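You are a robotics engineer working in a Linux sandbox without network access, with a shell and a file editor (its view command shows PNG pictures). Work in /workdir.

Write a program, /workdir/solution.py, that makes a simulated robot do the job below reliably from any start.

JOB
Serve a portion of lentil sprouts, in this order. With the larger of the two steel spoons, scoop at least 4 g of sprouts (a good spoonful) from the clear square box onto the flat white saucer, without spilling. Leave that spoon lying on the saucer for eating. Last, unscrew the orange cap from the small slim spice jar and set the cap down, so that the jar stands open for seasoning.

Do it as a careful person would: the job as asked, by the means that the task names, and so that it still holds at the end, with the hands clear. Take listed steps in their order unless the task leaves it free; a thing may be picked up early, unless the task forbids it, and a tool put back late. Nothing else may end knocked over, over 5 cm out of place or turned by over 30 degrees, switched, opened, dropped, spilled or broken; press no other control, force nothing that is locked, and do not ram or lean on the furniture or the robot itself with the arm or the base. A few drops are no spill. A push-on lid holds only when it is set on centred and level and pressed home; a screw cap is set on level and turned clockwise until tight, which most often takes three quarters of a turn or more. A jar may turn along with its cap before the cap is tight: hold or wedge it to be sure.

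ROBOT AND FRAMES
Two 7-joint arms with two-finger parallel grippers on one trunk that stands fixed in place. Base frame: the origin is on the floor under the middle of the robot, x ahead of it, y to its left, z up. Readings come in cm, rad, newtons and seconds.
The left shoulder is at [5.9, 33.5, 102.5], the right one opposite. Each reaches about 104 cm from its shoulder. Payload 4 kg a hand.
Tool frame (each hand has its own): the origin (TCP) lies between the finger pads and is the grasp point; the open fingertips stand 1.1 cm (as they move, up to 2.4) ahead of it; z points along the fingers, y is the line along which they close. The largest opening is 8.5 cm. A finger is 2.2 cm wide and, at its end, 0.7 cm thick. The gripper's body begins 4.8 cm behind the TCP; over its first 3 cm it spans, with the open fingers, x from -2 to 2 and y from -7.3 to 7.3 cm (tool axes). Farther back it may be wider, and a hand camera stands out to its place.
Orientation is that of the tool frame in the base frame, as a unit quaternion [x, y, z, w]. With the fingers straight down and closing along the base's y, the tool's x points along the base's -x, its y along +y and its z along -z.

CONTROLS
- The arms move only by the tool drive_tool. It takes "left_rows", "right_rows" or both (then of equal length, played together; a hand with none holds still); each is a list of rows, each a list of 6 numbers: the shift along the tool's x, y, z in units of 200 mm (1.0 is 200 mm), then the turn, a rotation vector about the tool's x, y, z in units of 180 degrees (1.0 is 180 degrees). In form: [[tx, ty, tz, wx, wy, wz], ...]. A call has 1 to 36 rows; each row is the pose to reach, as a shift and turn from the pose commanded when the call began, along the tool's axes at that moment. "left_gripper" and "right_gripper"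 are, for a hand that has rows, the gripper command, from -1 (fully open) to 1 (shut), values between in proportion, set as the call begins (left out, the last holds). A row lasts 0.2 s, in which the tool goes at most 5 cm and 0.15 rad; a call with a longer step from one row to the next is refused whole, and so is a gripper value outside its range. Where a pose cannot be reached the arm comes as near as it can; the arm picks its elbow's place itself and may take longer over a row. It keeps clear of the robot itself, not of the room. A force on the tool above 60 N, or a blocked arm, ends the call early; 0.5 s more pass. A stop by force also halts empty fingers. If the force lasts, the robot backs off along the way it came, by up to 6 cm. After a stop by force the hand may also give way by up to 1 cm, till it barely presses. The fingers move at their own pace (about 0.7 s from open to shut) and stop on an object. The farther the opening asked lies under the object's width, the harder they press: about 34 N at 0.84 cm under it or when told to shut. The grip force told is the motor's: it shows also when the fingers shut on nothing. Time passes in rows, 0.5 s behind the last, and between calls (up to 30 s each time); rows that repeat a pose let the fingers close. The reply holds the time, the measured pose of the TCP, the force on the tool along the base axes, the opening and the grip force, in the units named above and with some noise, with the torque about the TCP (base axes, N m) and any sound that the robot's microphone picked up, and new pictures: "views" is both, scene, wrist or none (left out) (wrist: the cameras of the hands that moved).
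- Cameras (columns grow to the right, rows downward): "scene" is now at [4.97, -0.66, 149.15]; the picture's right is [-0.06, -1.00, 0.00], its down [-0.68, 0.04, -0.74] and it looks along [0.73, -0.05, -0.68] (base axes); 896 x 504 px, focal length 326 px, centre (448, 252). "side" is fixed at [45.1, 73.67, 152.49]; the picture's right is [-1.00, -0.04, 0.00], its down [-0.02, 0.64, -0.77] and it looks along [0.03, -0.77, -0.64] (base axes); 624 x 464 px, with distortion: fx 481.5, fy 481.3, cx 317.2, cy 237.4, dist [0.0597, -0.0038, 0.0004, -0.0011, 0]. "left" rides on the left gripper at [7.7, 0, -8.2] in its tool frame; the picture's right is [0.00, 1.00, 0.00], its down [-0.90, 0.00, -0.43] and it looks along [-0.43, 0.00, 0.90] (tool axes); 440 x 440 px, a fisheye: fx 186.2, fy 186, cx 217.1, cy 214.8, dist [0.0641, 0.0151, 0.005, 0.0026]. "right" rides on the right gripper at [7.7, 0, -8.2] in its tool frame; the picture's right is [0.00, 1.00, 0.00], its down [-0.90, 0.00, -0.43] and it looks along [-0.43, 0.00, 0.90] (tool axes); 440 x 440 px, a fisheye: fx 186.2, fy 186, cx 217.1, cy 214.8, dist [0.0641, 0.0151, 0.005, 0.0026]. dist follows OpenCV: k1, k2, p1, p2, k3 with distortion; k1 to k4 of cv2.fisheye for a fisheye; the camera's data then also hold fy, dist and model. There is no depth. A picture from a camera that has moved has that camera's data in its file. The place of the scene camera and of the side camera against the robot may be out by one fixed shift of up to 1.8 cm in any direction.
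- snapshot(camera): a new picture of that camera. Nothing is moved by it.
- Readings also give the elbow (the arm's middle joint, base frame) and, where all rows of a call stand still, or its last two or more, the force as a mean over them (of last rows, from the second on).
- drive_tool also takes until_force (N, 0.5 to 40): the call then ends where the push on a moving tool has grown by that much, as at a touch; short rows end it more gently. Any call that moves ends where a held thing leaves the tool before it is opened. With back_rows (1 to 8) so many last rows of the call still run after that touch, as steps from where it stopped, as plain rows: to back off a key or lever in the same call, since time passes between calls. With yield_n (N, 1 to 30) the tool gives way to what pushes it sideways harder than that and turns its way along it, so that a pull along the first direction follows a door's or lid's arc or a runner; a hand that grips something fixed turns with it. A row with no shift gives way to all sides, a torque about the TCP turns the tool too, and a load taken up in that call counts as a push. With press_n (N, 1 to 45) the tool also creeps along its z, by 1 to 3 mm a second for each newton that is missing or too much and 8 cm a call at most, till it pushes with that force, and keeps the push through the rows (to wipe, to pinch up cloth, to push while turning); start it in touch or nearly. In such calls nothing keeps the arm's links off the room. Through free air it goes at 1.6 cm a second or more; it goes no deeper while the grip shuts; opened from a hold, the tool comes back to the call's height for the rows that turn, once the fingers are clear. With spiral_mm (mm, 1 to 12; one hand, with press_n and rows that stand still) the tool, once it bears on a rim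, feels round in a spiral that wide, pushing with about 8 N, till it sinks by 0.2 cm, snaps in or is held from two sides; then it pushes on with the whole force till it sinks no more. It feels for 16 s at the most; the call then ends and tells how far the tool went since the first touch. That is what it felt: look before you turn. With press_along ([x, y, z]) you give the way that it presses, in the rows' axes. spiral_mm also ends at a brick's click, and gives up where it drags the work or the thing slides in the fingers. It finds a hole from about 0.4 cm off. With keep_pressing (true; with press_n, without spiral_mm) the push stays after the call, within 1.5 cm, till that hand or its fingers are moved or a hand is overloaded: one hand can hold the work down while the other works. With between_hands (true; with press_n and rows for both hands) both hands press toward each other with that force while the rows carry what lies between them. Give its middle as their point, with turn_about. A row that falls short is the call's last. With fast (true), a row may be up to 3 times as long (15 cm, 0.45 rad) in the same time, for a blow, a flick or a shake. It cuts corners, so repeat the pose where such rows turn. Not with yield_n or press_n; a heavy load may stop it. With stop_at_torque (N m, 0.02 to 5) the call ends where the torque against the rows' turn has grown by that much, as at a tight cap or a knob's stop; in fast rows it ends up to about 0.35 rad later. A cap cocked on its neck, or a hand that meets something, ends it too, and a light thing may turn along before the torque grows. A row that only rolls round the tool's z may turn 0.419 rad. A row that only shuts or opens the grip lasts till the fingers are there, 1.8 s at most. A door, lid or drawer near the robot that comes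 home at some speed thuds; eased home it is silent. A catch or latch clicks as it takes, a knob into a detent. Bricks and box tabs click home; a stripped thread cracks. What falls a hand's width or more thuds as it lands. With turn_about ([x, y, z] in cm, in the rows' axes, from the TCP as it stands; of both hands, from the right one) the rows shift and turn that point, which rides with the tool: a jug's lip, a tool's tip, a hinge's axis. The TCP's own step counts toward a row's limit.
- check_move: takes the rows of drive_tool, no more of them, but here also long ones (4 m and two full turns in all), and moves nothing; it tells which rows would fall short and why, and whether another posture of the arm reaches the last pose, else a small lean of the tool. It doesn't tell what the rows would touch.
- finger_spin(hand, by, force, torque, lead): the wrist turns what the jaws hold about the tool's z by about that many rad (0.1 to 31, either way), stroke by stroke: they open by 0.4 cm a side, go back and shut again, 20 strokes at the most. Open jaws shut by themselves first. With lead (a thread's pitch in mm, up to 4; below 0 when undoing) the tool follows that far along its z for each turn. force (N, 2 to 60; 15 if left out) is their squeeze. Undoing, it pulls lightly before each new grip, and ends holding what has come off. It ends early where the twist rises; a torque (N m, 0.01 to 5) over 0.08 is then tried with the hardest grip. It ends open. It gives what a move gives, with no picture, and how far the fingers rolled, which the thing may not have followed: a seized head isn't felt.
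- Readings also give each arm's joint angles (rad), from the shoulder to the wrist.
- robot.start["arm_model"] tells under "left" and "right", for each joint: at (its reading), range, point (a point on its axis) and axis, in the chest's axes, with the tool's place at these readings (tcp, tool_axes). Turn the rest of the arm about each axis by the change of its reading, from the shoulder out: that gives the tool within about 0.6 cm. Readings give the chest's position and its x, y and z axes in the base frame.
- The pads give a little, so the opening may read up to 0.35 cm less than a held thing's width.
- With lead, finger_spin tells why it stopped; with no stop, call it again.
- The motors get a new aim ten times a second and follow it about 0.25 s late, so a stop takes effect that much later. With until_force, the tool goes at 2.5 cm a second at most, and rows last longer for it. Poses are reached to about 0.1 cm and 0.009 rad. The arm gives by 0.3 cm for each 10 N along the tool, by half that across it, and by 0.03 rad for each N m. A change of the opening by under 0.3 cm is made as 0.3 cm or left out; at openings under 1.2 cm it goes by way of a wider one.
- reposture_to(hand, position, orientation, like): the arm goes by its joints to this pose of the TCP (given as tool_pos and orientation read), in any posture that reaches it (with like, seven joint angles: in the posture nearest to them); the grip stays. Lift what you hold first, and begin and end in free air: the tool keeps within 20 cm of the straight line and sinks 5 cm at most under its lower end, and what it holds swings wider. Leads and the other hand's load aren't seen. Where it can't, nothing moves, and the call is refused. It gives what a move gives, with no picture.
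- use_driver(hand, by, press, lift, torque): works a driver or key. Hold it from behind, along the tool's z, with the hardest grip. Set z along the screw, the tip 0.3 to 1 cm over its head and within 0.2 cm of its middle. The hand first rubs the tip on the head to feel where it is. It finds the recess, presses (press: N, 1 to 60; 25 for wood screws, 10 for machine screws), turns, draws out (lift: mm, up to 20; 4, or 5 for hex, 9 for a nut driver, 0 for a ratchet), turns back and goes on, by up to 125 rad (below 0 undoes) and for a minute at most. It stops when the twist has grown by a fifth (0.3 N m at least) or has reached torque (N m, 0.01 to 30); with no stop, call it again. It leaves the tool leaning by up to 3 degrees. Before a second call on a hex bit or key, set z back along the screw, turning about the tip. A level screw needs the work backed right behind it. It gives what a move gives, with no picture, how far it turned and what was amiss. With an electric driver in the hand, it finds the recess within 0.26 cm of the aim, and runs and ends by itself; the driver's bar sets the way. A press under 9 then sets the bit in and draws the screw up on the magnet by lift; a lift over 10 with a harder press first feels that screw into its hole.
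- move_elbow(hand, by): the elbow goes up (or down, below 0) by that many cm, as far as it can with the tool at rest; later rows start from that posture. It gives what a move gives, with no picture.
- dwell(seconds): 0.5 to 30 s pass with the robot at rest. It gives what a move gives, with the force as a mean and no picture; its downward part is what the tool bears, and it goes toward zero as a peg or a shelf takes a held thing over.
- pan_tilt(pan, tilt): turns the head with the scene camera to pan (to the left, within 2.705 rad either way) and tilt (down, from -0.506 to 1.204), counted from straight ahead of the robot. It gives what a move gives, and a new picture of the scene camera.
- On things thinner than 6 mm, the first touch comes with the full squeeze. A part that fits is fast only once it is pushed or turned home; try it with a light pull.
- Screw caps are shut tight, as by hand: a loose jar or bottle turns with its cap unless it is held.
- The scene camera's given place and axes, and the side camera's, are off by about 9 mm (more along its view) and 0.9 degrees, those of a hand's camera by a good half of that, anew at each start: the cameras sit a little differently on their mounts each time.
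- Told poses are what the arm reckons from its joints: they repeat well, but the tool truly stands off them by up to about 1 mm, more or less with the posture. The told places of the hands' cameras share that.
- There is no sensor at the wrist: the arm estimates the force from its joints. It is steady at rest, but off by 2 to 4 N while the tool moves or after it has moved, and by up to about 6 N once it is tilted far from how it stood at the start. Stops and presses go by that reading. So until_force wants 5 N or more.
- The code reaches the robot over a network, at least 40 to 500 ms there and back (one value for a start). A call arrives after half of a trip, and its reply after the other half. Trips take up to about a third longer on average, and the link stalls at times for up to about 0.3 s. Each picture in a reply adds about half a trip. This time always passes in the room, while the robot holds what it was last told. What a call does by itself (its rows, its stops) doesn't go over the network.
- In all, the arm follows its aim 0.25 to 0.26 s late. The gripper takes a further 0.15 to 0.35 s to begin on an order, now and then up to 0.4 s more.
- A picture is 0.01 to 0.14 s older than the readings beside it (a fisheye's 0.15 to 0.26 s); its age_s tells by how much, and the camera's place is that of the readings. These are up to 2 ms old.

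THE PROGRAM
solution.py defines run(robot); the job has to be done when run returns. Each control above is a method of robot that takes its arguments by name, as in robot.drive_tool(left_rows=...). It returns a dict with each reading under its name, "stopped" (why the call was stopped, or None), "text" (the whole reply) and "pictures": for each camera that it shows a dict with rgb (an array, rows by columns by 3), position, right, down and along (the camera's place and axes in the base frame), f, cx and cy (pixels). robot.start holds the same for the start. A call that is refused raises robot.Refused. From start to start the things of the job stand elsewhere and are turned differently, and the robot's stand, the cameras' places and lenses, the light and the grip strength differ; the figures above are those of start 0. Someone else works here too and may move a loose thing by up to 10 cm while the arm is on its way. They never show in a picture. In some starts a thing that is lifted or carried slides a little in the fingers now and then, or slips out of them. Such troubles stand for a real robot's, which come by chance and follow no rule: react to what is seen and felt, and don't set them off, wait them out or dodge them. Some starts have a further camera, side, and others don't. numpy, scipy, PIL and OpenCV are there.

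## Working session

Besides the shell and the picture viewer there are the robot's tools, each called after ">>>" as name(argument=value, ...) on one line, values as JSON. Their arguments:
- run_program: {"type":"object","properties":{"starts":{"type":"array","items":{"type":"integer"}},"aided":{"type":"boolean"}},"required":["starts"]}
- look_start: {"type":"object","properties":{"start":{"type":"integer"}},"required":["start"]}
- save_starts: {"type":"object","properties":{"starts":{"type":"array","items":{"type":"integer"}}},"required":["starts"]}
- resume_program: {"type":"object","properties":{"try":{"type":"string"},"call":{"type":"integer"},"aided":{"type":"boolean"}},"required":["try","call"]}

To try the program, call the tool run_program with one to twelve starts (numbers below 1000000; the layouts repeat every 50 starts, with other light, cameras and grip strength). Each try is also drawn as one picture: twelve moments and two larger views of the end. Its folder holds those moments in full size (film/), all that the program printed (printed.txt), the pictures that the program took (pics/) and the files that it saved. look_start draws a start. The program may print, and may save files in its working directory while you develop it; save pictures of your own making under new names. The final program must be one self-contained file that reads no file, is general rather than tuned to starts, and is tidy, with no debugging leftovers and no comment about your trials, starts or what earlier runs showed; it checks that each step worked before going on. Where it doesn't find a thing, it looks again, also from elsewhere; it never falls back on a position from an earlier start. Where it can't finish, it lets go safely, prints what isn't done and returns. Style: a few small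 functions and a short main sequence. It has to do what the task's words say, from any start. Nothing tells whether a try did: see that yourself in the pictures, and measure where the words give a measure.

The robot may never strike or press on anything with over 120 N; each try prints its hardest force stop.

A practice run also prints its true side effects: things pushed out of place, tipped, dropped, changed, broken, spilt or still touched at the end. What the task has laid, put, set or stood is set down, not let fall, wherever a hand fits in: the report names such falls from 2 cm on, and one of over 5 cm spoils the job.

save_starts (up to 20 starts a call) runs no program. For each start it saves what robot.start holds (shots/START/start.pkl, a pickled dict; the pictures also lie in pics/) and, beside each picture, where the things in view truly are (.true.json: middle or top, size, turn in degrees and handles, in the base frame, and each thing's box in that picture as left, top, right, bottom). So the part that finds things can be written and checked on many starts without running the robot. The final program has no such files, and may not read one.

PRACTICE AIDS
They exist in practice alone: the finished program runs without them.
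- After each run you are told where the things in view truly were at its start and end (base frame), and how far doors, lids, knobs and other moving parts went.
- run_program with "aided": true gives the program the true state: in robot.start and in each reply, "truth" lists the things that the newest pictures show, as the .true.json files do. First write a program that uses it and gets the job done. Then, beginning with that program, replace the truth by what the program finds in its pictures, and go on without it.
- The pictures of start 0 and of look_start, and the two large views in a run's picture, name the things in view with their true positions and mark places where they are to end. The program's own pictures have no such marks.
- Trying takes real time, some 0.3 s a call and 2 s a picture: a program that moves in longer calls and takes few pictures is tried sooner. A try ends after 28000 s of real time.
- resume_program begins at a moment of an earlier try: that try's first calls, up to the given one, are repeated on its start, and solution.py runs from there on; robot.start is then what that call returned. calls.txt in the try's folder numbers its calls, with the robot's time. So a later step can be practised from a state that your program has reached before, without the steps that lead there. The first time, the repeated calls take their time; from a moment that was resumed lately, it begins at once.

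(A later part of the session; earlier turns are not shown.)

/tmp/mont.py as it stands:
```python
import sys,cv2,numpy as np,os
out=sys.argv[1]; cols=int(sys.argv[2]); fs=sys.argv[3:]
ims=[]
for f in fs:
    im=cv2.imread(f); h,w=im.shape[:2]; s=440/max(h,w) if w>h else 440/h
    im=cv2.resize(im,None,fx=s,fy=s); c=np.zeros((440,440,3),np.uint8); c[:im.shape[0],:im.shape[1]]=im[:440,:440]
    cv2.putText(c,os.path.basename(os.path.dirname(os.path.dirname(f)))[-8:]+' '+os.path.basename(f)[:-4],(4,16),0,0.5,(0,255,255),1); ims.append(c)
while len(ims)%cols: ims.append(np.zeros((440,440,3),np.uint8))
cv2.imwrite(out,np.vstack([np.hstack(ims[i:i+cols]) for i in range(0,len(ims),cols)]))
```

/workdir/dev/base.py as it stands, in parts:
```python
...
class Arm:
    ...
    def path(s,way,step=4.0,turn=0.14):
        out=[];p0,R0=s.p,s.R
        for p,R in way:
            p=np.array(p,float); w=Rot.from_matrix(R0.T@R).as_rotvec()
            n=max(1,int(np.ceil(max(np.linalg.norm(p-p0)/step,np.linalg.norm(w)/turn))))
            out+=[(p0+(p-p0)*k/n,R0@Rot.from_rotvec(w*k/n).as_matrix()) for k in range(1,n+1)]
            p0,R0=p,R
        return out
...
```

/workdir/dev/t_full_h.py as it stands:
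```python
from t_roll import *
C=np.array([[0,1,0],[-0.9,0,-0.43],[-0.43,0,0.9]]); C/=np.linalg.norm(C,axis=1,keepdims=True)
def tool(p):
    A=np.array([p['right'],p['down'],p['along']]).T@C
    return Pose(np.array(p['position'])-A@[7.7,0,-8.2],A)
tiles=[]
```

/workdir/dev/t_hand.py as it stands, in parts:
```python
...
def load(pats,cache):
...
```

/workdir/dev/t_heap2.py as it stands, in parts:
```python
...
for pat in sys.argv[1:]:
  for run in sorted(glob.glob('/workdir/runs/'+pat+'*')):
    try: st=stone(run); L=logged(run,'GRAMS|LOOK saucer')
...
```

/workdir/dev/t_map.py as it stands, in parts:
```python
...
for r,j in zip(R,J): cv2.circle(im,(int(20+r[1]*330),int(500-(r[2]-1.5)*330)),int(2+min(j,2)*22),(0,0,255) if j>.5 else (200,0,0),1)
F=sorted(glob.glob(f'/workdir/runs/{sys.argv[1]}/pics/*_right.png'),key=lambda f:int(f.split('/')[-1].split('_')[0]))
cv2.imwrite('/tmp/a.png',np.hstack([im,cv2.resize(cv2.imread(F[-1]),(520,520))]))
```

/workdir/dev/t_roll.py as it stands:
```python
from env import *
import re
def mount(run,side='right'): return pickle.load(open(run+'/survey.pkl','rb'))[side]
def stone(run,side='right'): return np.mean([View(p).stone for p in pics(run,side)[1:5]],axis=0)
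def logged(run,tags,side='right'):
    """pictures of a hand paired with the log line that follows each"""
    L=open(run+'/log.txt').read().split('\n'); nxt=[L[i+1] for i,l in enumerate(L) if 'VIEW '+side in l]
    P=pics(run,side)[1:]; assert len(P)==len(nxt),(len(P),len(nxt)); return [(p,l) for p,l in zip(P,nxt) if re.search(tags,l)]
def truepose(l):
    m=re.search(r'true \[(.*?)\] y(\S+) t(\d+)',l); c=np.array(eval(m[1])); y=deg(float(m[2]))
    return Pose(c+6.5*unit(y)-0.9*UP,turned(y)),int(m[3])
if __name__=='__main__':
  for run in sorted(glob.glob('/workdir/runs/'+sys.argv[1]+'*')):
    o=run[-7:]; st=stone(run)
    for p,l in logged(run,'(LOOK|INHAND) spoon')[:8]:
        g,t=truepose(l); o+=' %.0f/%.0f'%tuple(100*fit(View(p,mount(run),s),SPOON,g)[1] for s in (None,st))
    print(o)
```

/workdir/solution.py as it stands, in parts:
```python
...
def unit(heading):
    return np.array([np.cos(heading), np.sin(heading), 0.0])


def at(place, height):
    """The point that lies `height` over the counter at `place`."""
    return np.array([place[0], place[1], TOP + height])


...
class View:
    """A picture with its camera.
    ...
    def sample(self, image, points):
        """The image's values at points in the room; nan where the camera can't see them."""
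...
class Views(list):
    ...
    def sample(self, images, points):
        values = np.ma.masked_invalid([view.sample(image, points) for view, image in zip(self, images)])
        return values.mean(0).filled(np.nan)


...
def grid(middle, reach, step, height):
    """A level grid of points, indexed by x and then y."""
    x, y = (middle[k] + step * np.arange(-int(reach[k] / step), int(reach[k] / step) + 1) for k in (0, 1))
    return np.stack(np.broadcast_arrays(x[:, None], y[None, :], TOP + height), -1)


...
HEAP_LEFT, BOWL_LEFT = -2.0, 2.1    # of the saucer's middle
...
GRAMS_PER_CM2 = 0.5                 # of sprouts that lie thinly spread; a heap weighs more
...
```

>>> run_program(starts=[601,606,611,616,621,626,631,636,641,646])

```text
start 601: the program ran to its end; ended at 229 s after 128 calls; force stops 0; side effects: none; picture: runs/047_start601/film.png
truly, at the start (base frame, cm): spoon middle [43.3, -37.5, 90.9], turned 51.0 degrees; sprout box middle [44.3, -5.7, 93.3], turned -139.0 degrees; saucer middle [46.0, 17.6, 90.9], turned -90.0 degrees; spice jar middle [69.1, -4.6, 95.0], turned -101.0 degrees; lid middle [69.1, -4.6, 99.4], turned -101.0 degrees
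truly, at the end (base frame, cm): spoon middle [39.9, 17.4, 91.7], turned 22.0 degrees; sprout box middle [44.3, -5.7, 93.3], turned -139.0 degrees; saucer middle [46.0, 17.6, 90.9], turned -90.0 degrees; spice jar middle [69.1, -4.6, 95.0], turned -101.0 degrees; box lid middle [90.0, -13.0, 90.5], turned -90.0 degrees; kitchen scale middle [67.5, -38.2, 90.9], turned -90.0 degrees; lid middle [58.9, 15.5, 90.9], turned -125.0 degrees; kitchen scale tare button middle [58.9, -43.7, 91.9], slid to -0.0 (shut 0.0, open 0.2); bottle cap middle [78.4, 24.3, 108.6], turned -70.0 degrees; jar lid middle [95.0, -33.5, 97.4], turned -90.0 degrees; lentil jar middle [95.0, -33.5, 93.9], turned -90.0 degrees; oil bottle middle [78.4, 24.3, 99.6], turned -70.0 degrees; tumbler middle [65.0, 40.6, 94.6], turned -90.0 degrees; teaspoon middle [63.0, 50.6, 90.7], turned 10.0 degrees; top counter drawer middle [52.7, 53.0, 77.8], slid to 0.0 (shut 0.0, open 47.5); cupboard lamp switch rocker middle [108.5, -13.0, 114.3], turned to -7.0 degrees (shut -7.0, open 7.0)
truly, parts that move: top counter drawer slides from 0 (shut) to 475 (open) mm: 0 at the start, 0 to 0 on the way, 0 at the end; kitchen scale tare button slides from 0 (shut) to 2 (open) mm: -0 at the start, -0 to -0 on the way, -0 at the end; mill head turns from 0 (shut) to 360 (open) degrees: 0 at the start, 0 to 0 on the way, 0 at the end; kettle switch turns from 0 (shut) to 14 (open) degrees: 0 at the start, 0 to 0 on the way, 0 at the end; dial turns from 0 (shut) to 355 (open) degrees: 0 at the start, 0 to 0 on the way, 0 at the end; right bowl cupboard door turns from 0 (shut) to 108 (open) degrees: 0 at the start, 0 to 0 on the way, 0 at the end; cupboard lamp switch rocker turns from -7 (shut) to 7 (open) degrees: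 -7 at the start, -7 to -7 on the way, -7 at the end

start 606: the program ran to its end; ended at 338 s after 179 calls; force stops 0; side effects: none; picture: runs/047_start606/film.png
truly, at the start (base frame, cm): spoon middle [55.8, -20.7, 90.9], turned 171.0 degrees; sprout box middle [50.3, 3.6, 93.3], turned -164.0 degrees; saucer middle [45.1, 29.7, 90.9], turned -92.0 degrees; spice jar middle [58.6, 37.3, 95.0], turned 79.0 degrees; lid middle [58.6, 37.3, 99.4], turned 79.0 degrees; tumbler middle [65.0, 48.1, 94.6], turned -90.0 degrees; bottle cap middle [78.4, 24.3, 108.6], turned -70.0 degrees
truly, at the end (base frame, cm): spoon middle [38.8, 28.7, 91.7], turned 28.0 degrees; sprout box middle [50.3, 3.6, 93.3], turned -164.0 degrees; saucer middle [45.1, 29.7, 90.9], turned -92.0 degrees; spice jar middle [58.6, 37.3, 95.0], turned 84.0 degrees; bottle cap middle [78.4, 24.3, 108.6], turned -70.0 degrees; oil bottle middle [78.4, 24.3, 99.6], turned -70.0 degrees; lid middle [70.7, 37.3, 90.9], turned -41.0 degrees; tumbler middle [65.0, 48.1, 94.6], turned -90.0 degrees; lemon middle [91.3, 34.7, 95.8], turned -10.0 degrees; teaspoon middle [63.0, 58.1, 90.7], turned 10.0 degrees; fruit dish middle [92.5, 31.3, 93.8], turned -90.0 degrees; lemon middle [95.5, 29.3, 95.8], turned 50.0 degrees; mill head middle [74.0, 64.1, 102.1], turned to 0.0 degrees (shut 0.0, open 360.0); pepper mill middle [74.0, 64.1, 95.1], turned -90.0 degrees; top counter drawer middle [52.7, 53.0, 77.8], slid to 0.0 (shut 0.0, open 47.5)
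truly, parts that move: top counter drawer slides from 0 (shut) to 475 (open) mm: 0 at the start, 0 to 0 on the way, 0 at the end; kitchen scale tare button slides from 0 (shut) to 2 (open) mm: -0 at the start, -0 to -0 on the way, -0 at the end; mill head turns from 0 (shut) to 360 (open) degrees: 0 at the start, 0 to 0 on the way, 0 at the end; kettle switch turns from 0 (shut) to 14 (open) degrees: 0 at the start, 0 to 0 on the way, 0 at the end; dial turns from 0 (shut) to 355 (open) degrees: 0 at the start, 0 to 0 on the way, 0 at the end; second counter drawer slides from 0 (shut) to 475 (open) mm: 0 at the start, 0 to 0 on the way, 0 at the end
Trouble: the right hand has lost what it held

start 611: the program ran to its end; ended at 403 s after 228 calls; force stops 0; side effects: spilled 3 ml or g; something was spilt; picture: runs/047_start611/film.png
truly, at the start (base frame, cm): spoon middle [52.6, -20.7, 90.9], turned 39.0 degrees; sprout box middle [57.4, -1.5, 93.3], turned 90.0 degrees; saucer middle [51.8, 20.0, 90.9], turned -87.0 degrees; spice jar middle [73.9, -2.1, 95.0], turned -117.0 degrees
truly, at the end (base frame, cm): spoon middle [46.1, 20.1, 91.8], turned 20.0 degrees; sprout box middle [57.4, -1.5, 93.3], turned 90.0 degrees; saucer middle [51.8, 20.0, 90.9], turned -87.0 degrees; spice jar middle [74.0, -2.2, 95.0], turned -113.0 degrees; box lid middle [100.0, -13.0, 90.5], turned -90.0 degrees; kitchen scale middle [77.5, -38.2, 90.9], turned -90.0 degrees; bottle cap middle [88.4, 24.3, 108.6], turned -70.0 degrees; kitchen scale tare button middle [68.9, -43.7, 91.9], slid to -0.0 (shut 0.0, open 0.2); oil bottle middle [88.4, 24.3, 99.6], turned -70.0 degrees; jar lid middle [105.0, -33.5, 97.4], turned -90.0 degrees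; lentil jar middle [105.0, -33.5, 93.9], turned -90.0 degrees; lid middle [61.9, 33.5, 90.9], turned -168.0 degrees; cupboard lamp switch rocker middle [118.4, -13.0, 114.3], turned to -7.0 degrees (shut -7.0, open 7.0)
truly, parts that move: top counter drawer slides from 0 (shut) to 475 (open) mm: 0 at the start, 0 to 0 on the way, 0 at the end; mill head turns from 0 (shut) to 360 (open) degrees: 0 at the start, 0 to 0 on the way, -0 at the end; kitchen scale tare button slides from 0 (shut) to 2 (open) mm: -0 at the start, -0 to -0 on the way, -0 at the end; dial turns from 0 (shut) to 355 (open) degrees: 0 at the start, 0 to 0 on the way, 0 at the end; second counter drawer slides from 0 (shut) to 475 (open) mm: 0 at the start, 0 to 0 on the way, 0 at the end; cupboard lamp switch rocker turns from -7 (shut) to 7 (open) degrees: -7 at the start, -7 to -7 on the way, -7 at the end
Trouble: the right hand has lost what it held
Trouble: the right hand has lost what it held

start 616: the program ran to its end; ended at 323 s after 172 calls; force stops 0; side effects: none; picture: runs/047_start616/film.png
truly, at the start (base frame, cm): spoon middle [61.6, -14.2, 90.9], turned -123.0 degrees; sprout box middle [43.2, 10.8, 93.3], turned -98.0 degrees; saucer middle [45.0, 33.2, 90.9], turned 3.0 degrees; spice jar middle [65.8, 17.3, 95.0], turned 8.0 degrees; lid middle [65.8, 17.3, 99.4], turned 8.0 degrees; bottle cap middle [83.4, 29.3, 108.6], turned -70.0 degrees
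truly, at the end (base frame, cm): spoon middle [38.8, 32.1, 91.7], turned 30.0 degrees; sprout box middle [43.2, 10.8, 93.3], turned -98.0 degrees; saucer middle [45.0, 33.2, 90.9], turned 3.0 degrees; spice jar middle [65.7, 17.3, 95.0], turned 8.0 degrees; lid middle [58.0, 24.9, 90.9], turned -31.0 degrees; bottle cap middle [83.4, 29.3, 108.6], turned -70.0 degrees; oil bottle middle [83.4, 29.3, 99.6], turned -70.0 degrees; box lid middle [95.0, -8.0, 90.5], turned -90.0 degrees
truly, parts that move: kitchen scale tare button slides from 0 (shut) to 2 (open) mm: -0 at the start, -0 to -0 on the way, -0 at the end; top counter drawer slides from 0 (shut) to 475 (open) mm: 0 at the start, 0 to 0 on the way, 0 at the end; mill head turns from 0 (shut) to 360 (open) degrees: 0 at the start, 0 to 0 on the way, 0 at the end; kettle switch turns from 0 (shut) to 14 (open) degrees: 0 at the start, 0 to 0 on the way, 0 at the end; dial turns from 0 (shut) to 355 (open) degrees: 0 at the start, 0 to 0 on the way, 0 at the end; second counter drawer slides from 0 (shut) to 475 (open) mm: 0 at the start, 0 to 0 on the way, 0 at the end

start 621: the program ran to its end; ended at 255 s after 139 calls; force stops 0; side effects: none; picture: runs/047_start621/film.png
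truly, at the start (base frame, cm): spoon middle [42.4, -31.5, 90.9], turned -40.0 degrees; sprout box middle [51.0, -5.1, 93.3], turned -90.0 degrees; saucer middle [49.6, 16.1, 90.9], turned 113.0 degrees; spice jar middle [74.2, 23.8, 95.0], turned -16.0 degrees
truly, at the end (base frame, cm): spoon middle [43.2, 16.1, 91.7], turned 19.0 degrees; sprout box middle [51.0, -5.1, 93.3], turned -90.0 degrees; saucer middle [49.6, 16.1, 90.9], turned 113.0 degrees; spice jar middle [74.3, 23.7, 95.0], turned -16.0 degrees; bottle cap middle [83.4, 24.3, 108.6], turned -70.0 degrees; oil bottle middle [83.4, 24.3, 99.6], turned -70.0 degrees; tumbler middle [70.0, 36.9, 94.6], turned -90.0 degrees; lid middle [54.4, 27.5, 90.9], turned -116.0 degrees; fruit dish middle [97.5, 31.3, 93.8], turned -90.0 degrees; lemon middle [96.3, 34.7, 95.8], turned -10.0 degrees; lemon middle [100.5, 29.3, 95.8], turned 50.0 degrees; teaspoon middle [68.0, 46.9, 90.7], turned 10.0 degrees; mill head middle [79.0, 52.9, 102.1], turned to 0.0 degrees (shut 0.0, open 360.0); pepper mill middle [79.0, 52.9, 95.1], turned -90.0 degrees; box lid middle [95.0, -13.0, 90.5], turned -90.0 degrees
truly, parts that move: kitchen scale tare button slides from 0 (shut) to 2 (open) mm: -0 at the start, -0 to -0 on the way, -0 at the end; mill head turns from 0 (shut) to 360 (open) degrees: 0 at the start, 0 to 0 on the way, 0 at the end; top counter drawer slides from 0 (shut) to 475 (open) mm: 0 at the start, 0 to 0 on the way, 0 at the end; dial turns from 0 (shut) to 355 (open) degrees: 0 at the start, 0 to 0 on the way, 0 at the end; right bowl cupboard door turns from 0 (shut) to 108 (open) degrees: 0 at the start, 0 to 0 on the way, 0 at the end; second counter drawer slides from 0 (shut) to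 475 (open) mm: 0 at the start, 0 to 0 on the way, 0 at the end

start 626: the program ran to its end; ended at 226 s after 132 calls; force stops 0; side effects: none; picture: runs/047_start626/film.png
truly, at the start (base frame, cm): spoon middle [57.3, -26.3, 90.9], turned -110.0 degrees; sprout box middle [55.7, -2.8, 93.3], turned -29.0 degrees; saucer middle [56.8, 22.7, 90.9], turned 71.0 degrees; spice jar middle [85.1, 18.4, 95.0], turned -104.0 degrees
truly, at the end (base frame, cm): spoon middle [50.6, 23.0, 91.7], turned 18.0 degrees; sprout box middle [55.7, -2.8, 93.3], turned -29.0 degrees; saucer middle [56.8, 22.7, 90.9], turned 71.0 degrees; spice jar middle [85.0, 18.3, 95.0], turned -102.0 degrees; bottle cap middle [88.4, 29.3, 108.6], turned -70.0 degrees; oil bottle middle [88.4, 29.3, 99.6], turned -70.0 degrees; box lid middle [100.0, -8.0, 90.5], turned -90.0 degrees; tumbler middle [75.0, 41.4, 94.6], turned -90.0 degrees; lemon middle [105.5, 34.3, 95.8], turned 50.0 degrees; fruit dish middle [102.5, 36.3, 93.8], turned -90.0 degrees; lemon middle [101.3, 39.7, 95.8], turned -10.0 degrees; lid middle [61.1, 42.1, 90.9], turned 171.0 degrees; cupboard lamp switch rocker middle [118.4, -8.0, 114.3], turned to -7.0 degrees (shut -7.0, open 7.0)
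truly, parts that move: mill head turns from 0 (shut) to 360 (open) degrees: 0 at the start, 0 to 0 on the way, 0 at the end; top counter drawer slides from 0 (shut) to 475 (open) mm: 0 at the start, 0 to 0 on the way, 0 at the end; kitchen scale tare button slides from 0 (shut) to 2 (open) mm: -0 at the start, -0 to -0 on the way, -0 at the end; cupboard lamp switch rocker turns from -7 (shut) to 7 (open) degrees: -7 at the start, -7 to -7 on the way, -7 at the end; second counter drawer slides from 0 (shut) to 475 (open) mm: 0 at the start, 0 to 0 on the way, 0 at the end

start 631: the program ran to its end; ended at 257 s after 136 calls; force stops 0; side effects: none; picture: runs/047_start631/film.png
truly, at the start (base frame, cm): spoon middle [44.6, -27.9, 90.9], turned -146.0 degrees; sprout box middle [46.0, -2.2, 93.3], turned -90.0 degrees; saucer middle [45.6, 24.1, 90.9], turned -47.0 degrees; spice jar middle [72.0, 11.0, 95.0], turned -152.0 degrees; lid middle [72.0, 11.0, 99.4], turned -152.0 degrees; tumbler middle [65.0, 39.8, 94.6], turned -90.0 degrees; bottle cap middle [78.4, 29.3, 108.6], turned -70.0 degrees; oil bottle middle [78.4, 29.3, 99.6], turned -70.0 degrees; kitchen scale tare button middle [58.9, -38.7, 91.9], slid to -0.0 (shut 0.0, open 0.2); teaspoon middle [63.0, 49.8, 90.7], turned 10.0 degrees
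truly, at the end (base frame, cm): spoon middle [39.6, 23.6, 91.7], turned 26.0 degrees; sprout box middle [46.0, -2.2, 93.3], turned -90.0 degrees; saucer middle [45.6, 24.1, 90.9], turned -47.0 degrees; spice jar middle [72.1, 11.0, 95.0], turned -152.0 degrees; lid middle [56.1, 17.0, 90.9], turned 174.0 degrees; bottle cap middle [78.4, 29.3, 108.6], turned -70.0 degrees; box lid middle [90.0, -8.0, 90.5], turned -90.0 degrees; oil bottle middle [78.4, 29.3, 99.6], turned -70.0 degrees; cupboard lamp switch rocker middle [108.4, -8.0, 114.3], turned to -7.0 degrees (shut -7.0, open 7.0); tumbler middle [65.0, 39.8, 94.6], turned -90.0 degrees; kitchen scale middle [67.5, -33.2, 90.9], turned -90.0 degrees; teaspoon middle [63.0, 49.8, 90.7], turned 10.0 degrees; lemon middle [95.5, 34.3, 95.8], turned 50.0 degrees; top counter drawer middle [52.7, 58.0, 77.8], slid to 0.0 (shut 0.0, open 47.5); fruit dish middle [92.5, 36.3, 93.8], turned -90.0 degrees; lentil jar middle [95.0, -28.5, 93.9], turned -90.0 degrees
truly, parts that move: kitchen scale tare button slides from 0 (shut) to 2 (open) mm: -0 at the start, -0 to -0 on the way, -0 at the end; top counter drawer slides from 0 (shut) to 475 (open) mm: 0 at the start, 0 to 0 on the way, 0 at the end; mill head turns from 0 (shut) to 360 (open) degrees: 0 at the start, 0 to 0 on the way, 0 at the end; kettle switch turns from 0 (shut) to 14 (open) degrees: 0 at the start, 0 to 0 on the way, 0 at the end; dial turns from 0 (shut) to 355 (open) degrees: 0 at the start, 0 to 0 on the way, 0 at the end; kettle lid turns from 0 (shut) to 82 (open) degrees: -0 at the start, -0 to -0 on the way, -0 at the end; right bowl cupboard door turns from 0 (shut) to 108 (open) degrees: 0 at the start, 0 to 0 on the way, 0 at the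 end; cupboard lamp switch rocker turns from -7 (shut) to 7 (open) degrees: -7 at the start, -7 to -7 on the way, -7 at the end

start 636: the program ran to its end; ended at 227 s after 130 calls; force stops 0; side effects: none; picture: runs/047_start636/film.png
truly, at the start (base frame, cm): spoon middle [36.8, -26.3, 90.9], turned 150.0 degrees; sprout box middle [46.0, 1.8, 93.3], turned -90.0 degrees; saucer middle [47.0, 25.0, 90.9], turned -4.0 degrees; spice jar middle [68.5, 17.3, 95.0], turned 68.0 degrees; lid middle [68.5, 17.3, 99.4], turned 68.0 degrees; kitchen scale tare button middle [58.9, -38.7, 91.9], slid to -0.0 (shut 0.0, open 0.2); kitchen scale middle [67.5, -33.2, 90.9], turned -90.0 degrees; bottle cap middle [78.4, 29.3, 108.6], turned -70.0 degrees; tumbler middle [65.0, 43.8, 94.6], turned -90.0 degrees; oil bottle middle [78.4, 29.3, 99.6], turned -70.0 degrees
truly, at the end (base frame, cm): spoon middle [40.7, 24.3, 91.7], turned 25.0 degrees; sprout box middle [46.0, 1.8, 93.3], turned -90.0 degrees; saucer middle [47.0, 25.0, 90.9], turned -4.0 degrees; spice jar middle [68.4, 17.3, 95.0], turned 68.0 degrees; bottle cap middle [78.4, 29.3, 108.6], turned -70.0 degrees; lid middle [62.7, 26.9, 90.9], turned 30.0 degrees; oil bottle middle [78.4, 29.3, 99.6], turned -70.0 degrees; box lid middle [90.0, -8.0, 90.5], turned -90.0 degrees; tumbler middle [65.0, 43.8, 94.6], turned -90.0 degrees; fruit dish middle [92.5, 36.3, 93.8], turned -90.0 degrees; lemon middle [95.5, 34.3, 95.8], turned 50.0 degrees; lemon middle [91.3, 39.7, 95.8], turned -10.0 degrees; teaspoon middle [63.0, 53.8, 90.7], turned 10.0 degrees; top counter drawer middle [52.7, 58.0, 77.8], slid to 0.0 (shut 0.0, open 47.5)
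truly, parts that move: kitchen scale tare button slides from 0 (shut) to 2 (open) mm: -0 at the start, -0 to -0 on the way, -0 at the end; top counter drawer slides from 0 (shut) to 475 (open) mm: 0 at the start, 0 to 0 on the way, 0 at the end; mill head turns from 0 (shut) to 360 (open) degrees: 0 at the start, 0 to 0 on the way, 0 at the end; kettle switch turns from 0 (shut) to 14 (open) degrees: 0 at the start, 0 to 0 on the way, 0 at the end; dial turns from 0 (shut) to 355 (open) degrees: 0 at the start, 0 to 0 on the way, 0 at the end; kettle lid turns from 0 (shut) to 82 (open) degrees: -0 at the start, -0 to -0 on the way, -0 at the end; right bowl cupboard door turns from 0 (shut) to 108 (open) degrees: 0 at the start, 0 to 0 on the way, 0 at the end

start 641: the program ran to its end; ended at 257 s after 128 calls; force stops 0; side effects: none; picture: runs/047_start641/film.png
truly, at the start (base frame, cm): spoon middle [66.3, -22.9, 90.9], turned -34.0 degrees; sprout box middle [49.2, 0.3, 93.3], turned -17.0 degrees; saucer middle [49.9, 25.0, 90.9], turned 29.0 degrees; spice jar middle [64.2, -9.0, 95.0], turned 92.0 degrees; lid middle [64.2, -9.0, 99.4], turned 92.0 degrees
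truly, at the end (base frame, cm): spoon middle [43.8, 24.7, 91.7], turned 23.0 degrees; sprout box middle [49.2, 0.3, 93.3], turned -17.0 degrees; saucer middle [49.9, 25.0, 90.9], turned 29.0 degrees; spice jar middle [64.3, -9.1, 95.0], turned 90.0 degrees; kitchen scale middle [77.5, -43.2, 90.9], turned -90.0 degrees; kitchen scale tare button middle [68.9, -48.7, 91.9], slid to -0.0 (shut 0.0, open 0.2); lid middle [62.5, 21.0, 90.9], turned 71.0 degrees; box lid middle [100.0, -18.0, 90.5], turned -90.0 degrees
truly, parts that move: kitchen scale tare button slides from 0 (shut) to 2 (open) mm: -0 at the start, -0 to -0 on the way, -0 at the end; mill head turns from 0 (shut) to 360 (open) degrees: 0 at the start, 0 to 0 on the way, 0 at the end; top counter drawer slides from 0 (shut) to 475 (open) mm: 0 at the start, 0 to 0 on the way, 0 at the end; second counter drawer slides from 0 (shut) to 475 (open) mm: 0 at the start, 0 to 0 on the way, 0 at the end

start 646: the program ran to its end; ended at 344 s after 185 calls; force stops 0; side effects: none; picture: runs/047_start646/film.png
truly, at the start (base frame, cm): spoon middle [45.1, -41.0, 90.9], turned 137.0 degrees; sprout box middle [55.2, -7.8, 93.3], turned 142.0 degrees; saucer middle [51.0, 13.7, 90.9], turned -90.0 degrees; spice jar middle [73.6, 2.6, 95.0], turned 58.0 degrees; lid middle [73.6, 2.6, 99.4], turned 58.0 degrees; tumbler middle [70.0, 36.7, 94.6], turned -90.0 degrees; bottle cap middle [83.4, 24.3, 108.6], turned -70.0 degrees; kitchen scale tare button middle [63.9, -43.7, 91.9], slid to -0.0 (shut 0.0, open 0.2); oil bottle middle [83.4, 24.3, 99.6], turned -70.0 degrees
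truly, at the end (base frame, cm): spoon middle [44.5, 13.8, 91.7], turned 16.0 degrees; sprout box middle [55.2, -7.8, 93.3], turned 142.0 degrees; saucer middle [51.0, 13.7, 90.9], turned -90.0 degrees; spice jar middle [73.7, 2.5, 95.0], turned 53.0 degrees; box lid middle [95.0, -13.0, 90.5], turned -90.0 degrees; bottle cap middle [83.4, 24.3, 108.6], turned -70.0 degrees; oil bottle middle [83.4, 24.3, 99.6], turned -70.0 degrees; kitchen scale middle [72.5, -38.2, 90.9], turned -90.0 degrees; lid middle [59.7, 24.6, 90.9], turned -14.0 degrees; jar lid middle [100.0, -33.5, 97.4], turned -90.0 degrees; lentil jar middle [100.0, -33.5, 93.9], turned -90.0 degrees; kitchen scale tare button middle [63.9, -43.7, 91.9], slid to -0.0 (shut 0.0, open 0.2)
truly, parts that move: kitchen scale tare button slides from 0 (shut) to 2 (open) mm: -0 at the start, -0 to -0 on the way, -0 at the end; mill head turns from 0 (shut) to 360 (open) degrees: 0 at the start, 0 to 0 on the way, 0 at the end; top counter drawer slides from 0 (shut) to 475 (open) mm: 0 at the start, 0 to 0 on the way, 0 at the end; dial turns from 0 (shut) to 355 (open) degrees: 0 at the start, 0 to 0 on the way, 0 at the end; kettle switch turns from 0 (shut) to 14 (open) degrees: 0 at the start, 0 to 0 on the way, 0 at the end; right bowl cupboard door turns from 0 (shut) to 108 (open) degrees: 0 at the start, 0 to 0 on the way, 0 at the end; left bowl cupboard door turns from 0 (shut) to 108 (open) degrees: 0 at the start, 0 to 0 on the way, 0 at the end
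Trouble: the right hand has lost what it held
```

```bash
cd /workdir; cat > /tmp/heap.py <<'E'
import sys,json,glob,re; sys.path.insert(0,'/workdir')
from solution import *
from PIL import Image
def pic(f):
    d=json.load(open(f[:-4]+'.json')); d['rgb']=np.array(Image.open(f).convert('RGB')); return d
ims=[];ends=[]
for run in sorted(glob.glob('/workdir/runs/'+sys.argv[1]+'_*')):
    fs=sorted(glob.glob(run+'/pics/*_right.png'))
    # last picture with the camera pointing steeply down (after the spoon is laid)
    f=[f for f in fs if json.load(open(f[:-4]+'.json'))['along'][2]<-0.9][-1]
    im=cv2.imread(f)[95:275,150:330]; im=cv2.resize(im,(400,400),interpolation=cv2.INTER_CUBIC); cv2.putText(im,run[-3:]+' '+f[-13:-10],(4,18),0,.6,(0,255,255),2); ims.append(im)
    e=cv2.imread(run+'/film.png')[620:980,0:640].copy(); cv2.putText(e,run[-3:],(5,18),0,0.7,(0,255,255),2); ends.append(e)
while len(ims)%5: ims.append(np.zeros_like(ims[0]))
while len(ends)%3: ends.append(np.zeros_like(ends[0]))
cv2.imwrite('/tmp/m2.png',np.vstack([np.hstack(ims[i:i+5]) for i in range(0,len(ims),5)]))
cv2.imwrite('/tmp/m3.png',np.vstack([np.hstack(ends[i:i+3]) for i in range(0,len(ends),3)]))
E
python3 /tmp/heap.py 047; awk '{printf "%s:%s:%s ", $1,$2,substr($4,1,4)} END{print ""}' runs/047_start611/calls.txt | cut -c300-2400;  ls runs/047_start611/pics | grep png | tr '\n' ' '; cat dev/t_heap2.py | head -30
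```

```text
p 25:43.9:driv 26:44.9:dwel 27:45.0:snap 28:67.1:chec 29:69.5:driv 30:69.6:snap 31:71.2:driv 32:71.3:snap 33:72.5:driv 34:74.7:driv 35:75.6:driv 36:77.2:driv 37:78.6:driv 38:80.3:driv 39:81.7:driv 40:82.7:dwel 41:83.9:driv 42:84.9:driv 43:85.9:dwel 44:87.5:driv 45:88.9:driv 46:91.4:driv 47:92.4:driv 48:93.3:driv 49:95.3:driv 50:96.4:dwel 51:96.5:snap 52:100.1:driv 53:101.1:dwel 54:101.2:snap 55:104.2:driv 56:105.3:dwel 57:105.4:snap 58:108.4:driv 59:109.5:dwel 60:109.5:snap 61:113.8:driv 62:116.7:driv 63:117.8:dwel 64:117.8:snap 65:122.2:driv 66:123.3:dwel 67:123.3:snap 68:126.6:driv 69:127.6:dwel 70:127.7:snap 71:130.7:driv 72:131.8:dwel 73:131.9:snap 74:157.9:chec 75:160.3:driv 76:160.3:snap 77:162.0:driv 78:162.0:snap 79:163.3:driv 80:165.5:driv 81:166.4:driv 82:168.2:driv 83:169.6:driv 84:171.3:driv 85:173.1:driv 86:173.2:chec 87:175.8:driv 88:175.8:snap 89:177.6:driv 90:177.6:snap 91:178.8:driv 92:178.9:snap 93:180.8:driv 94:182.6:driv 95:183.7:dwel 96:184.8:driv 97:185.8:driv 98:186.9:dwel 99:188.6:driv 100:190.0:driv 101:193.4:driv 102:194.3:driv 103:195.3:driv 104:198.0:driv 105:199.1:dwel 106:199.2:snap 107:202.9:driv 108:204.0:dwel 109:204.1:snap 110:207.3:driv 111:208.4:dwel 112:208.5:snap 113:212.3:driv 114:213.3:dwel 115:213.4:snap 116:217.4:driv 117:224.5:repo 118:225.6:dwel 119:227.6:driv 120:228.7:dwel 121:228.7:snap 122:232.3:driv 123:233.5:dwel 124:233.6:snap 125:237.0:driv 126:238.1:dwel 127:238.2:snap 128:241.2:driv 129:242.2:dwel 130:242.3:snap 131:250.5:chec 132:253.3:driv 133:255.5:driv 134:257.1:driv 135:258.6:driv 136:258.7:chec 137:260.0:driv 138:260.1:snap 139:261.9:driv 140:262.0:snap 141:263.2:driv 142:263.3:snap 143:265.1:driv 144:266.9:driv 145:268.6:driv 146:270.4:driv 147:272.2:driv 148:273.9:driv 149:275.7:driv 150:277.5:driv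 151:277.6:snap 152:277.7:chec 153:281.6:driv 154:281.7:snap 155:283.2:driv 156:283.2:snap 157:283.4:snap 158:283.5:chec 159:287.7:driv 160:293.0:driv 161:297.4:driv 162:297.5:snap 163:298.7:driv 164:298.8:chec 165:300.1:driv 166:300.2:snap 167:301.4:driv 168:301.5:snap 169:301.6:snap 170:301.7:chec 171:303.7:d
000_left.png 000_right.png 000_scene.png 000_side.png 006_left.png 010_left.png 014_left.png 017_left.png 022_right.png 026_right.png 030_right.png 033_right.png 037_right.png 039_right.png 062_left.png 066_left.png 070_left.png 073_left.png 078_right.png 082_right.png 085_right.png 089_right.png 093_right.png 095_right.png 107_right.png 109_right.png 111_right.png 127_left.png 130_left.png 133_left.png 137_left.png 144_right.png 147_right.png 151_right.png 154_right.png 163_right.png 165_right.png 167_right.png 177_right.png 181_right.png 183_right.png 184_right.png 190_right.png 194_right.png 196_right.png 197_right.png 204_right.png 209_right.png 212_right.png 214_right.png 222_right.png 248_left.png 259_right.png from t_roll import *
from t_full_h import tool
# heap after every pour, and the saucer after the lay, from above (up = heading)
tiles=[]
for pat in sys.argv[1:]:
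  for run in sorted(glob.glob('/workdir/runs/'+pat+'*')):
    try: st=stone(run); L=logged(run,'GRAMS|LOOK saucer')
    except Exception as e: continue
    o=run[-12:]
    for i,(p,l) in enumerate(L):
        if 'LOOK' in l: c=np.array(eval(re.search(r'true \[(.*?)\]',l)[1])); continue
        v=View(p,mount(run),st); h=tool(p).heading
        G=grid((0,0),(9,9),.1,.9)[::-1,::-1]; P=(G@turned(h).T)+[c[0],c[1],0]
        im=np.nan_to_num(v.sample(v.rgb,P)).astype(np.uint8).copy(); w=(v.sample(v.warm,P)>.27)&(np.linalg.norm((P-c)[...,:2],axis=2)<7)
        if 'sprouts' in l:
            q=G[w][:,:2]; o+=' | A%.1f m%s x%s y%s'%(w.sum()*.01,q.mean(0).round(1),np.percentile(q[:,0],[1,99]).round(1),np.percentile(q[:,1],[1,99]).round(1))
        cv2.putText(im,'%s %s %.1f'%(run[-3:],l.split()[3][:3],w.sum()*.01),(3,175),0,.45,(255,0,0),1)
        tiles.append(im)
    print(o)
while len(tiles)%8: tiles.append(tiles[0]*0)
cv2.imwrite('/tmp/a.png',np.vstack([np.hstack(tiles[i:i+8]) for i in range(0,len(tiles),8)])[...,::-1])
```

View /tmp/m2.png

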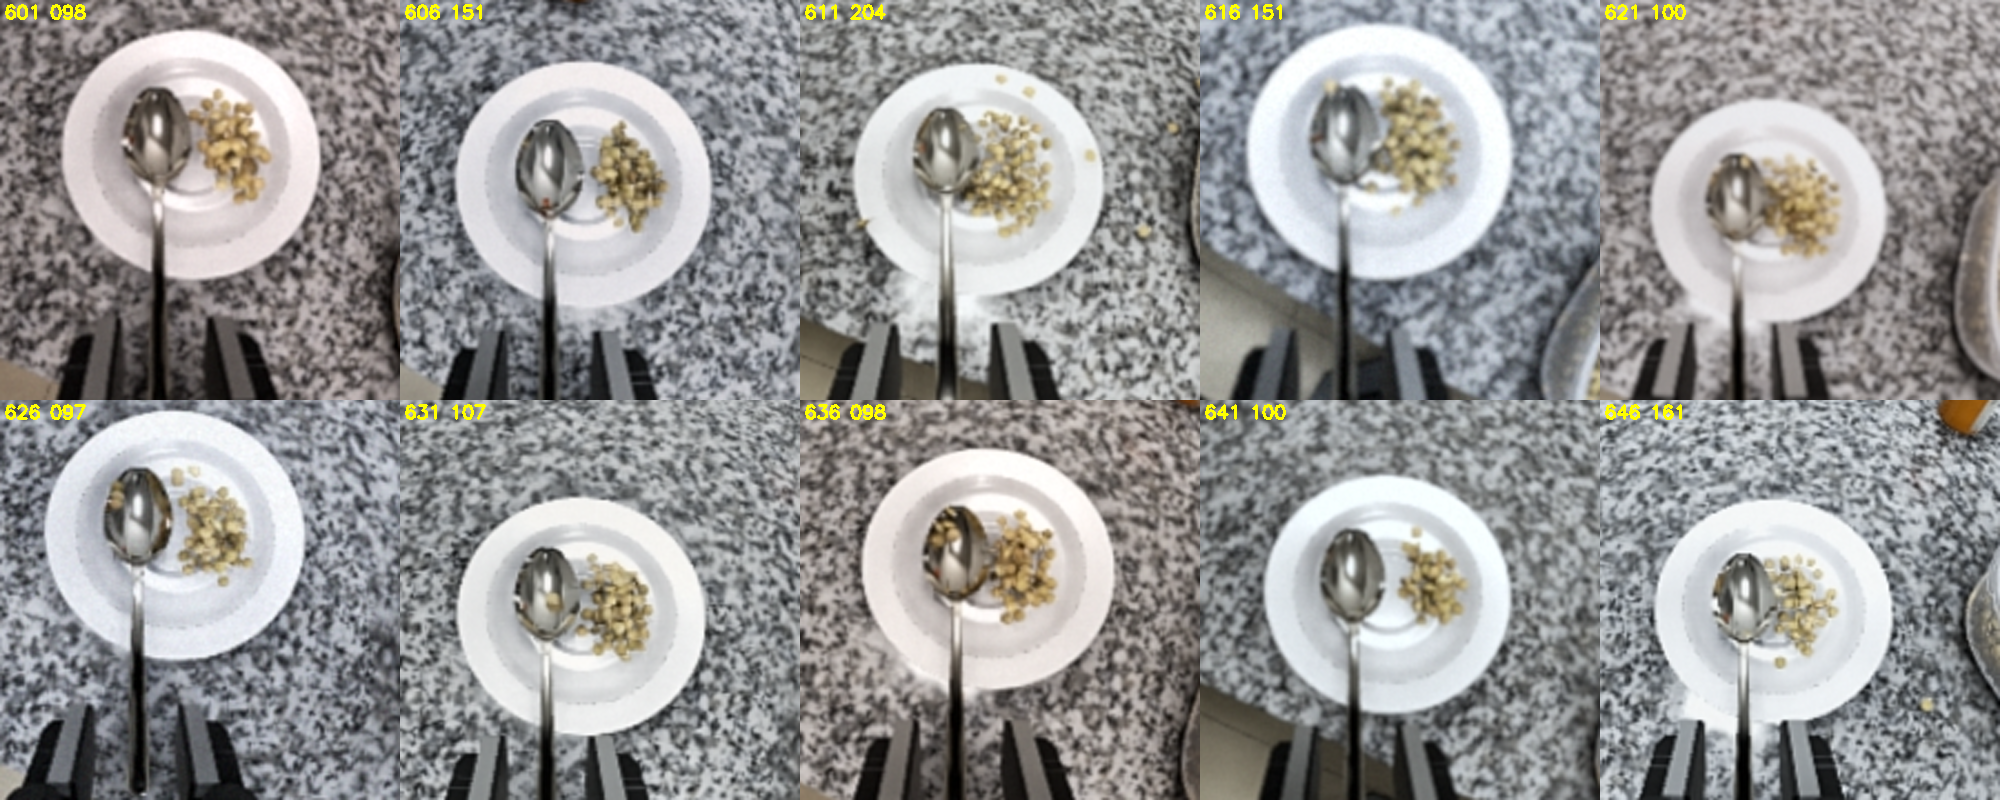

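View /tmp/m3.png

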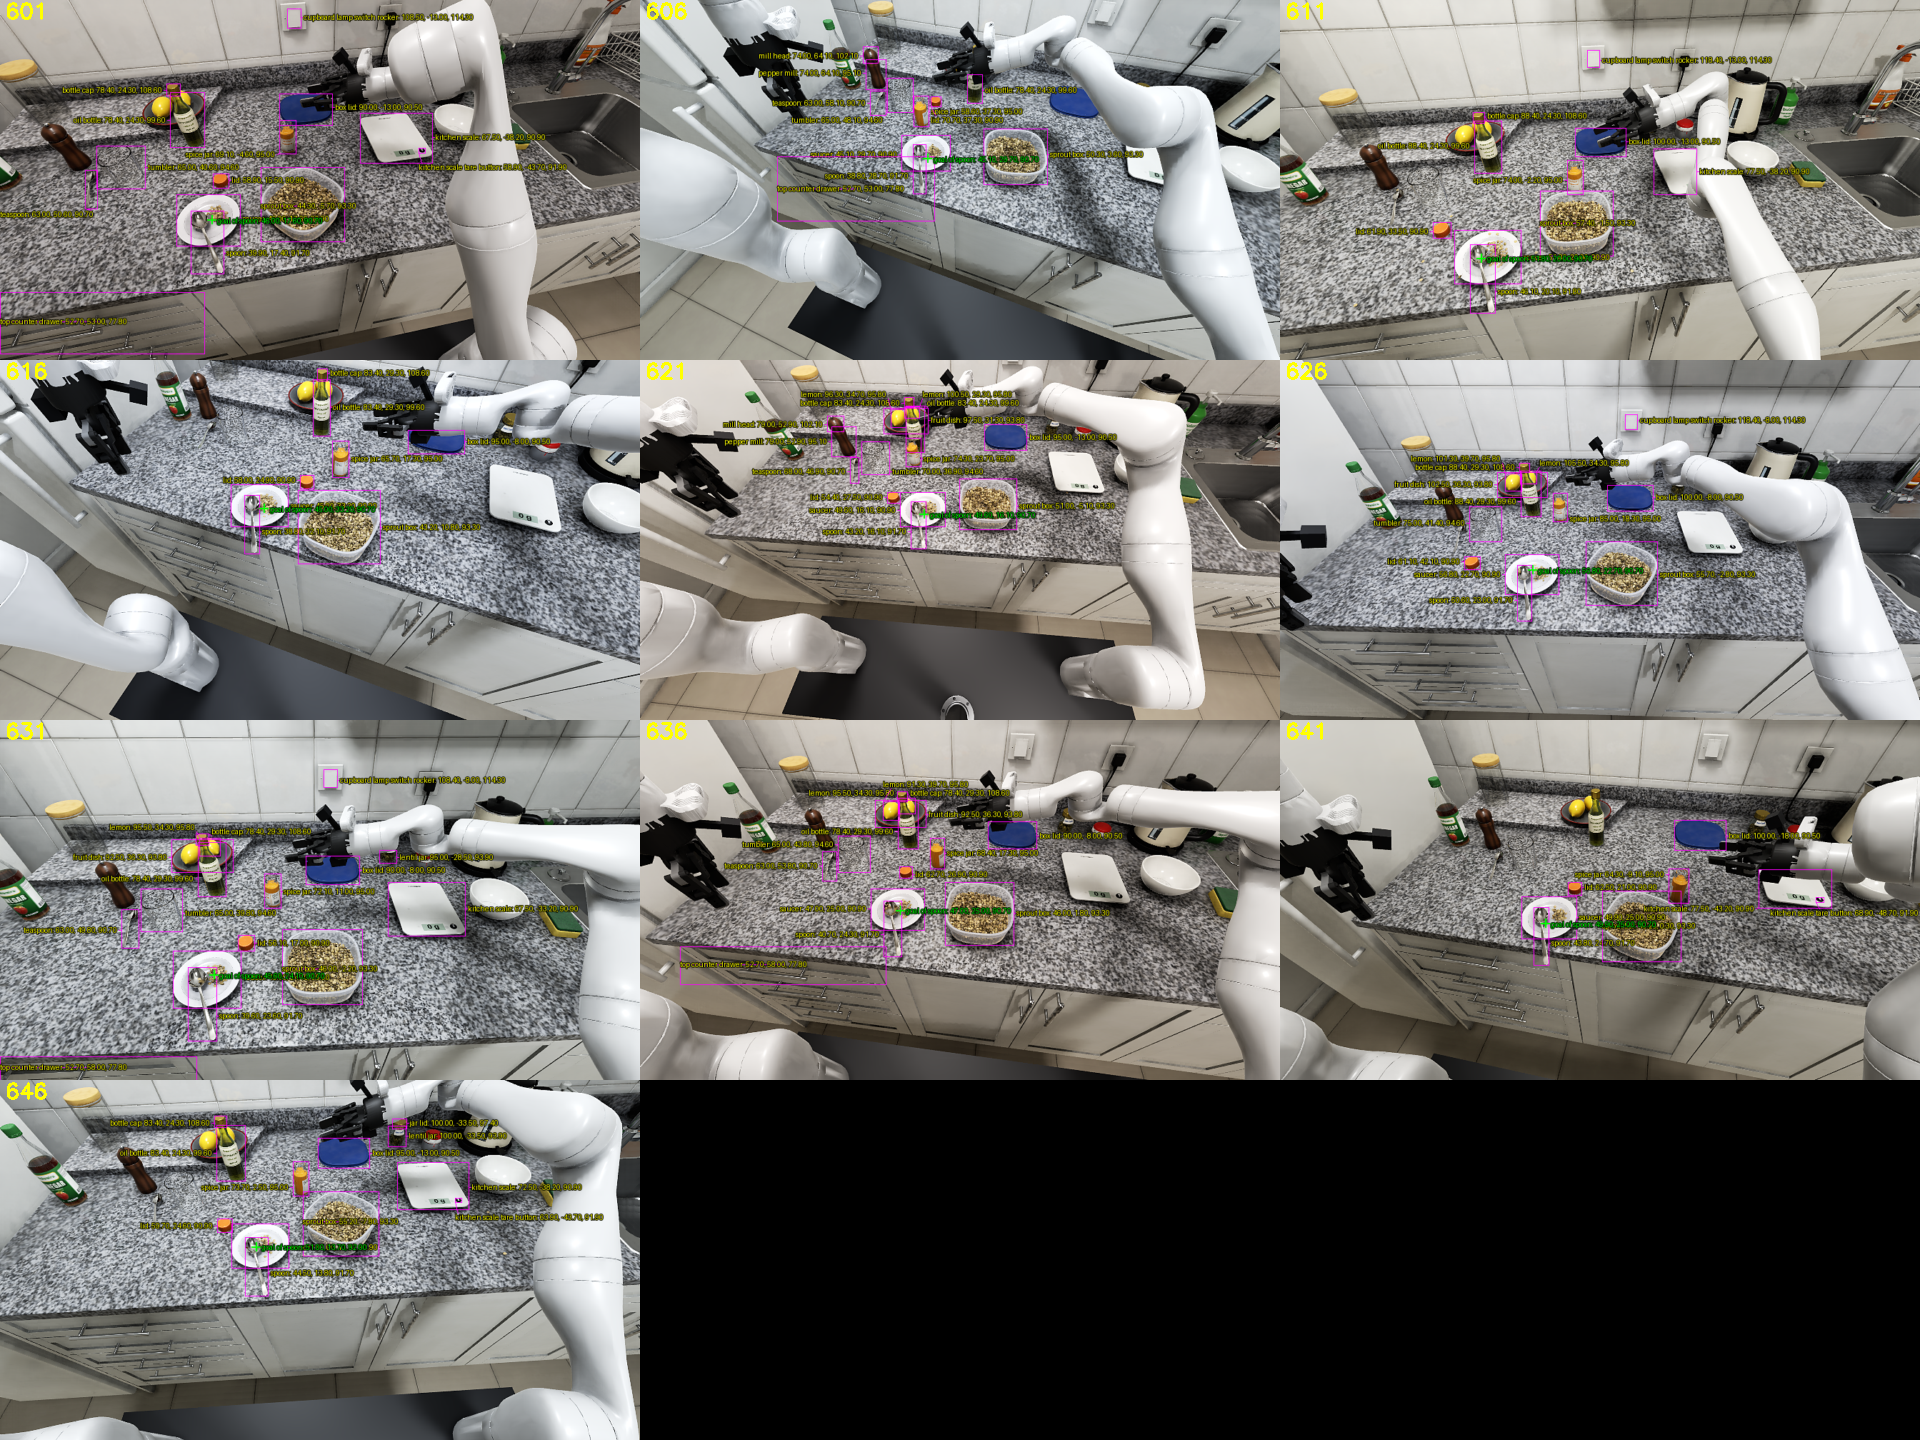

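```bash
cd /workdir; (cd runs/047_start611/pics; python3 /tmp/mont.py /tmp/m1.png 4 111_right.png 133_left.png 151_right.png 163_right.png 177_right.png 181_right.png 184_right.png 190_right.png); cat > /tmp/area.py <<'E'
import sys,json,glob; sys.path.insert(0,'/workdir')
from solution import *
from PIL import Image
def pic(f):
    d=json.load(open(f[:-4]+'.json')); d['rgb']=np.array(Image.open(f).convert('RGB')); return d
S={601:(46,17.6),606:(45.1,29.7),611:(51.8,20),616:(45,33.2),621:(49.6,16.1),626:(56.8,22.7),631:(45.6,24.1),636:(47,25),641:(49.9,25),646:(51,13.7)}
for s,c in S.items():
    fs=sorted(glob.glob(f'/workdir/runs/047_start{s}/pics/*_right.png'))
    st=np.mean([View(pic(f)).stone for f in fs[1:5]],axis=0)
    f=[f for f in fs if json.load(open(f[:-4]+'.json'))['along'][2]<-0.9][-1]
    v=View(pic(f),np.zeros(6),st); h=np.arctan2(-v.picture['right'][0],v.picture['right'][1])+np.pi
    h=np.arctan2(v.picture['right'][0],-v.picture['right'][1])
    m=at(c,0)+HEAP_LEFT*unit(h+np.pi/2); P=grid(m,(4,4),.1,.9); P=P[np.linalg.norm((P-m)[...,:2],axis=2)<4]
    P=P[(P-at(c,0))@unit(h+np.pi/2)<0.3]
    a=np.sum(v.sample((v.warm>.27).astype(np.float32),P)>.5)*.01
    print(s,'area %.1f cm2 -> at least about %.1f g'%(a,a*GRAMS_PER_CM2))
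E
python3 /tmp/area.py
```

```text
601 area 12.5 cm2 -> at least about 6.3 g
606 area 14.3 cm2 -> at least about 7.2 g
611 area 10.1 cm2 -> at least about 5.1 g
616 area 16.1 cm2 -> at least about 8.1 g
621 area 10.0 cm2 -> at least about 5.0 g
626 area 11.9 cm2 -> at least about 5.9 g
631 area 12.3 cm2 -> at least about 6.2 g
636 area 13.0 cm2 -> at least about 6.5 g
641 area 9.2 cm2 -> at least about 4.6 g
646 area 5.7 cm2 -> at least about 2.9 g
```

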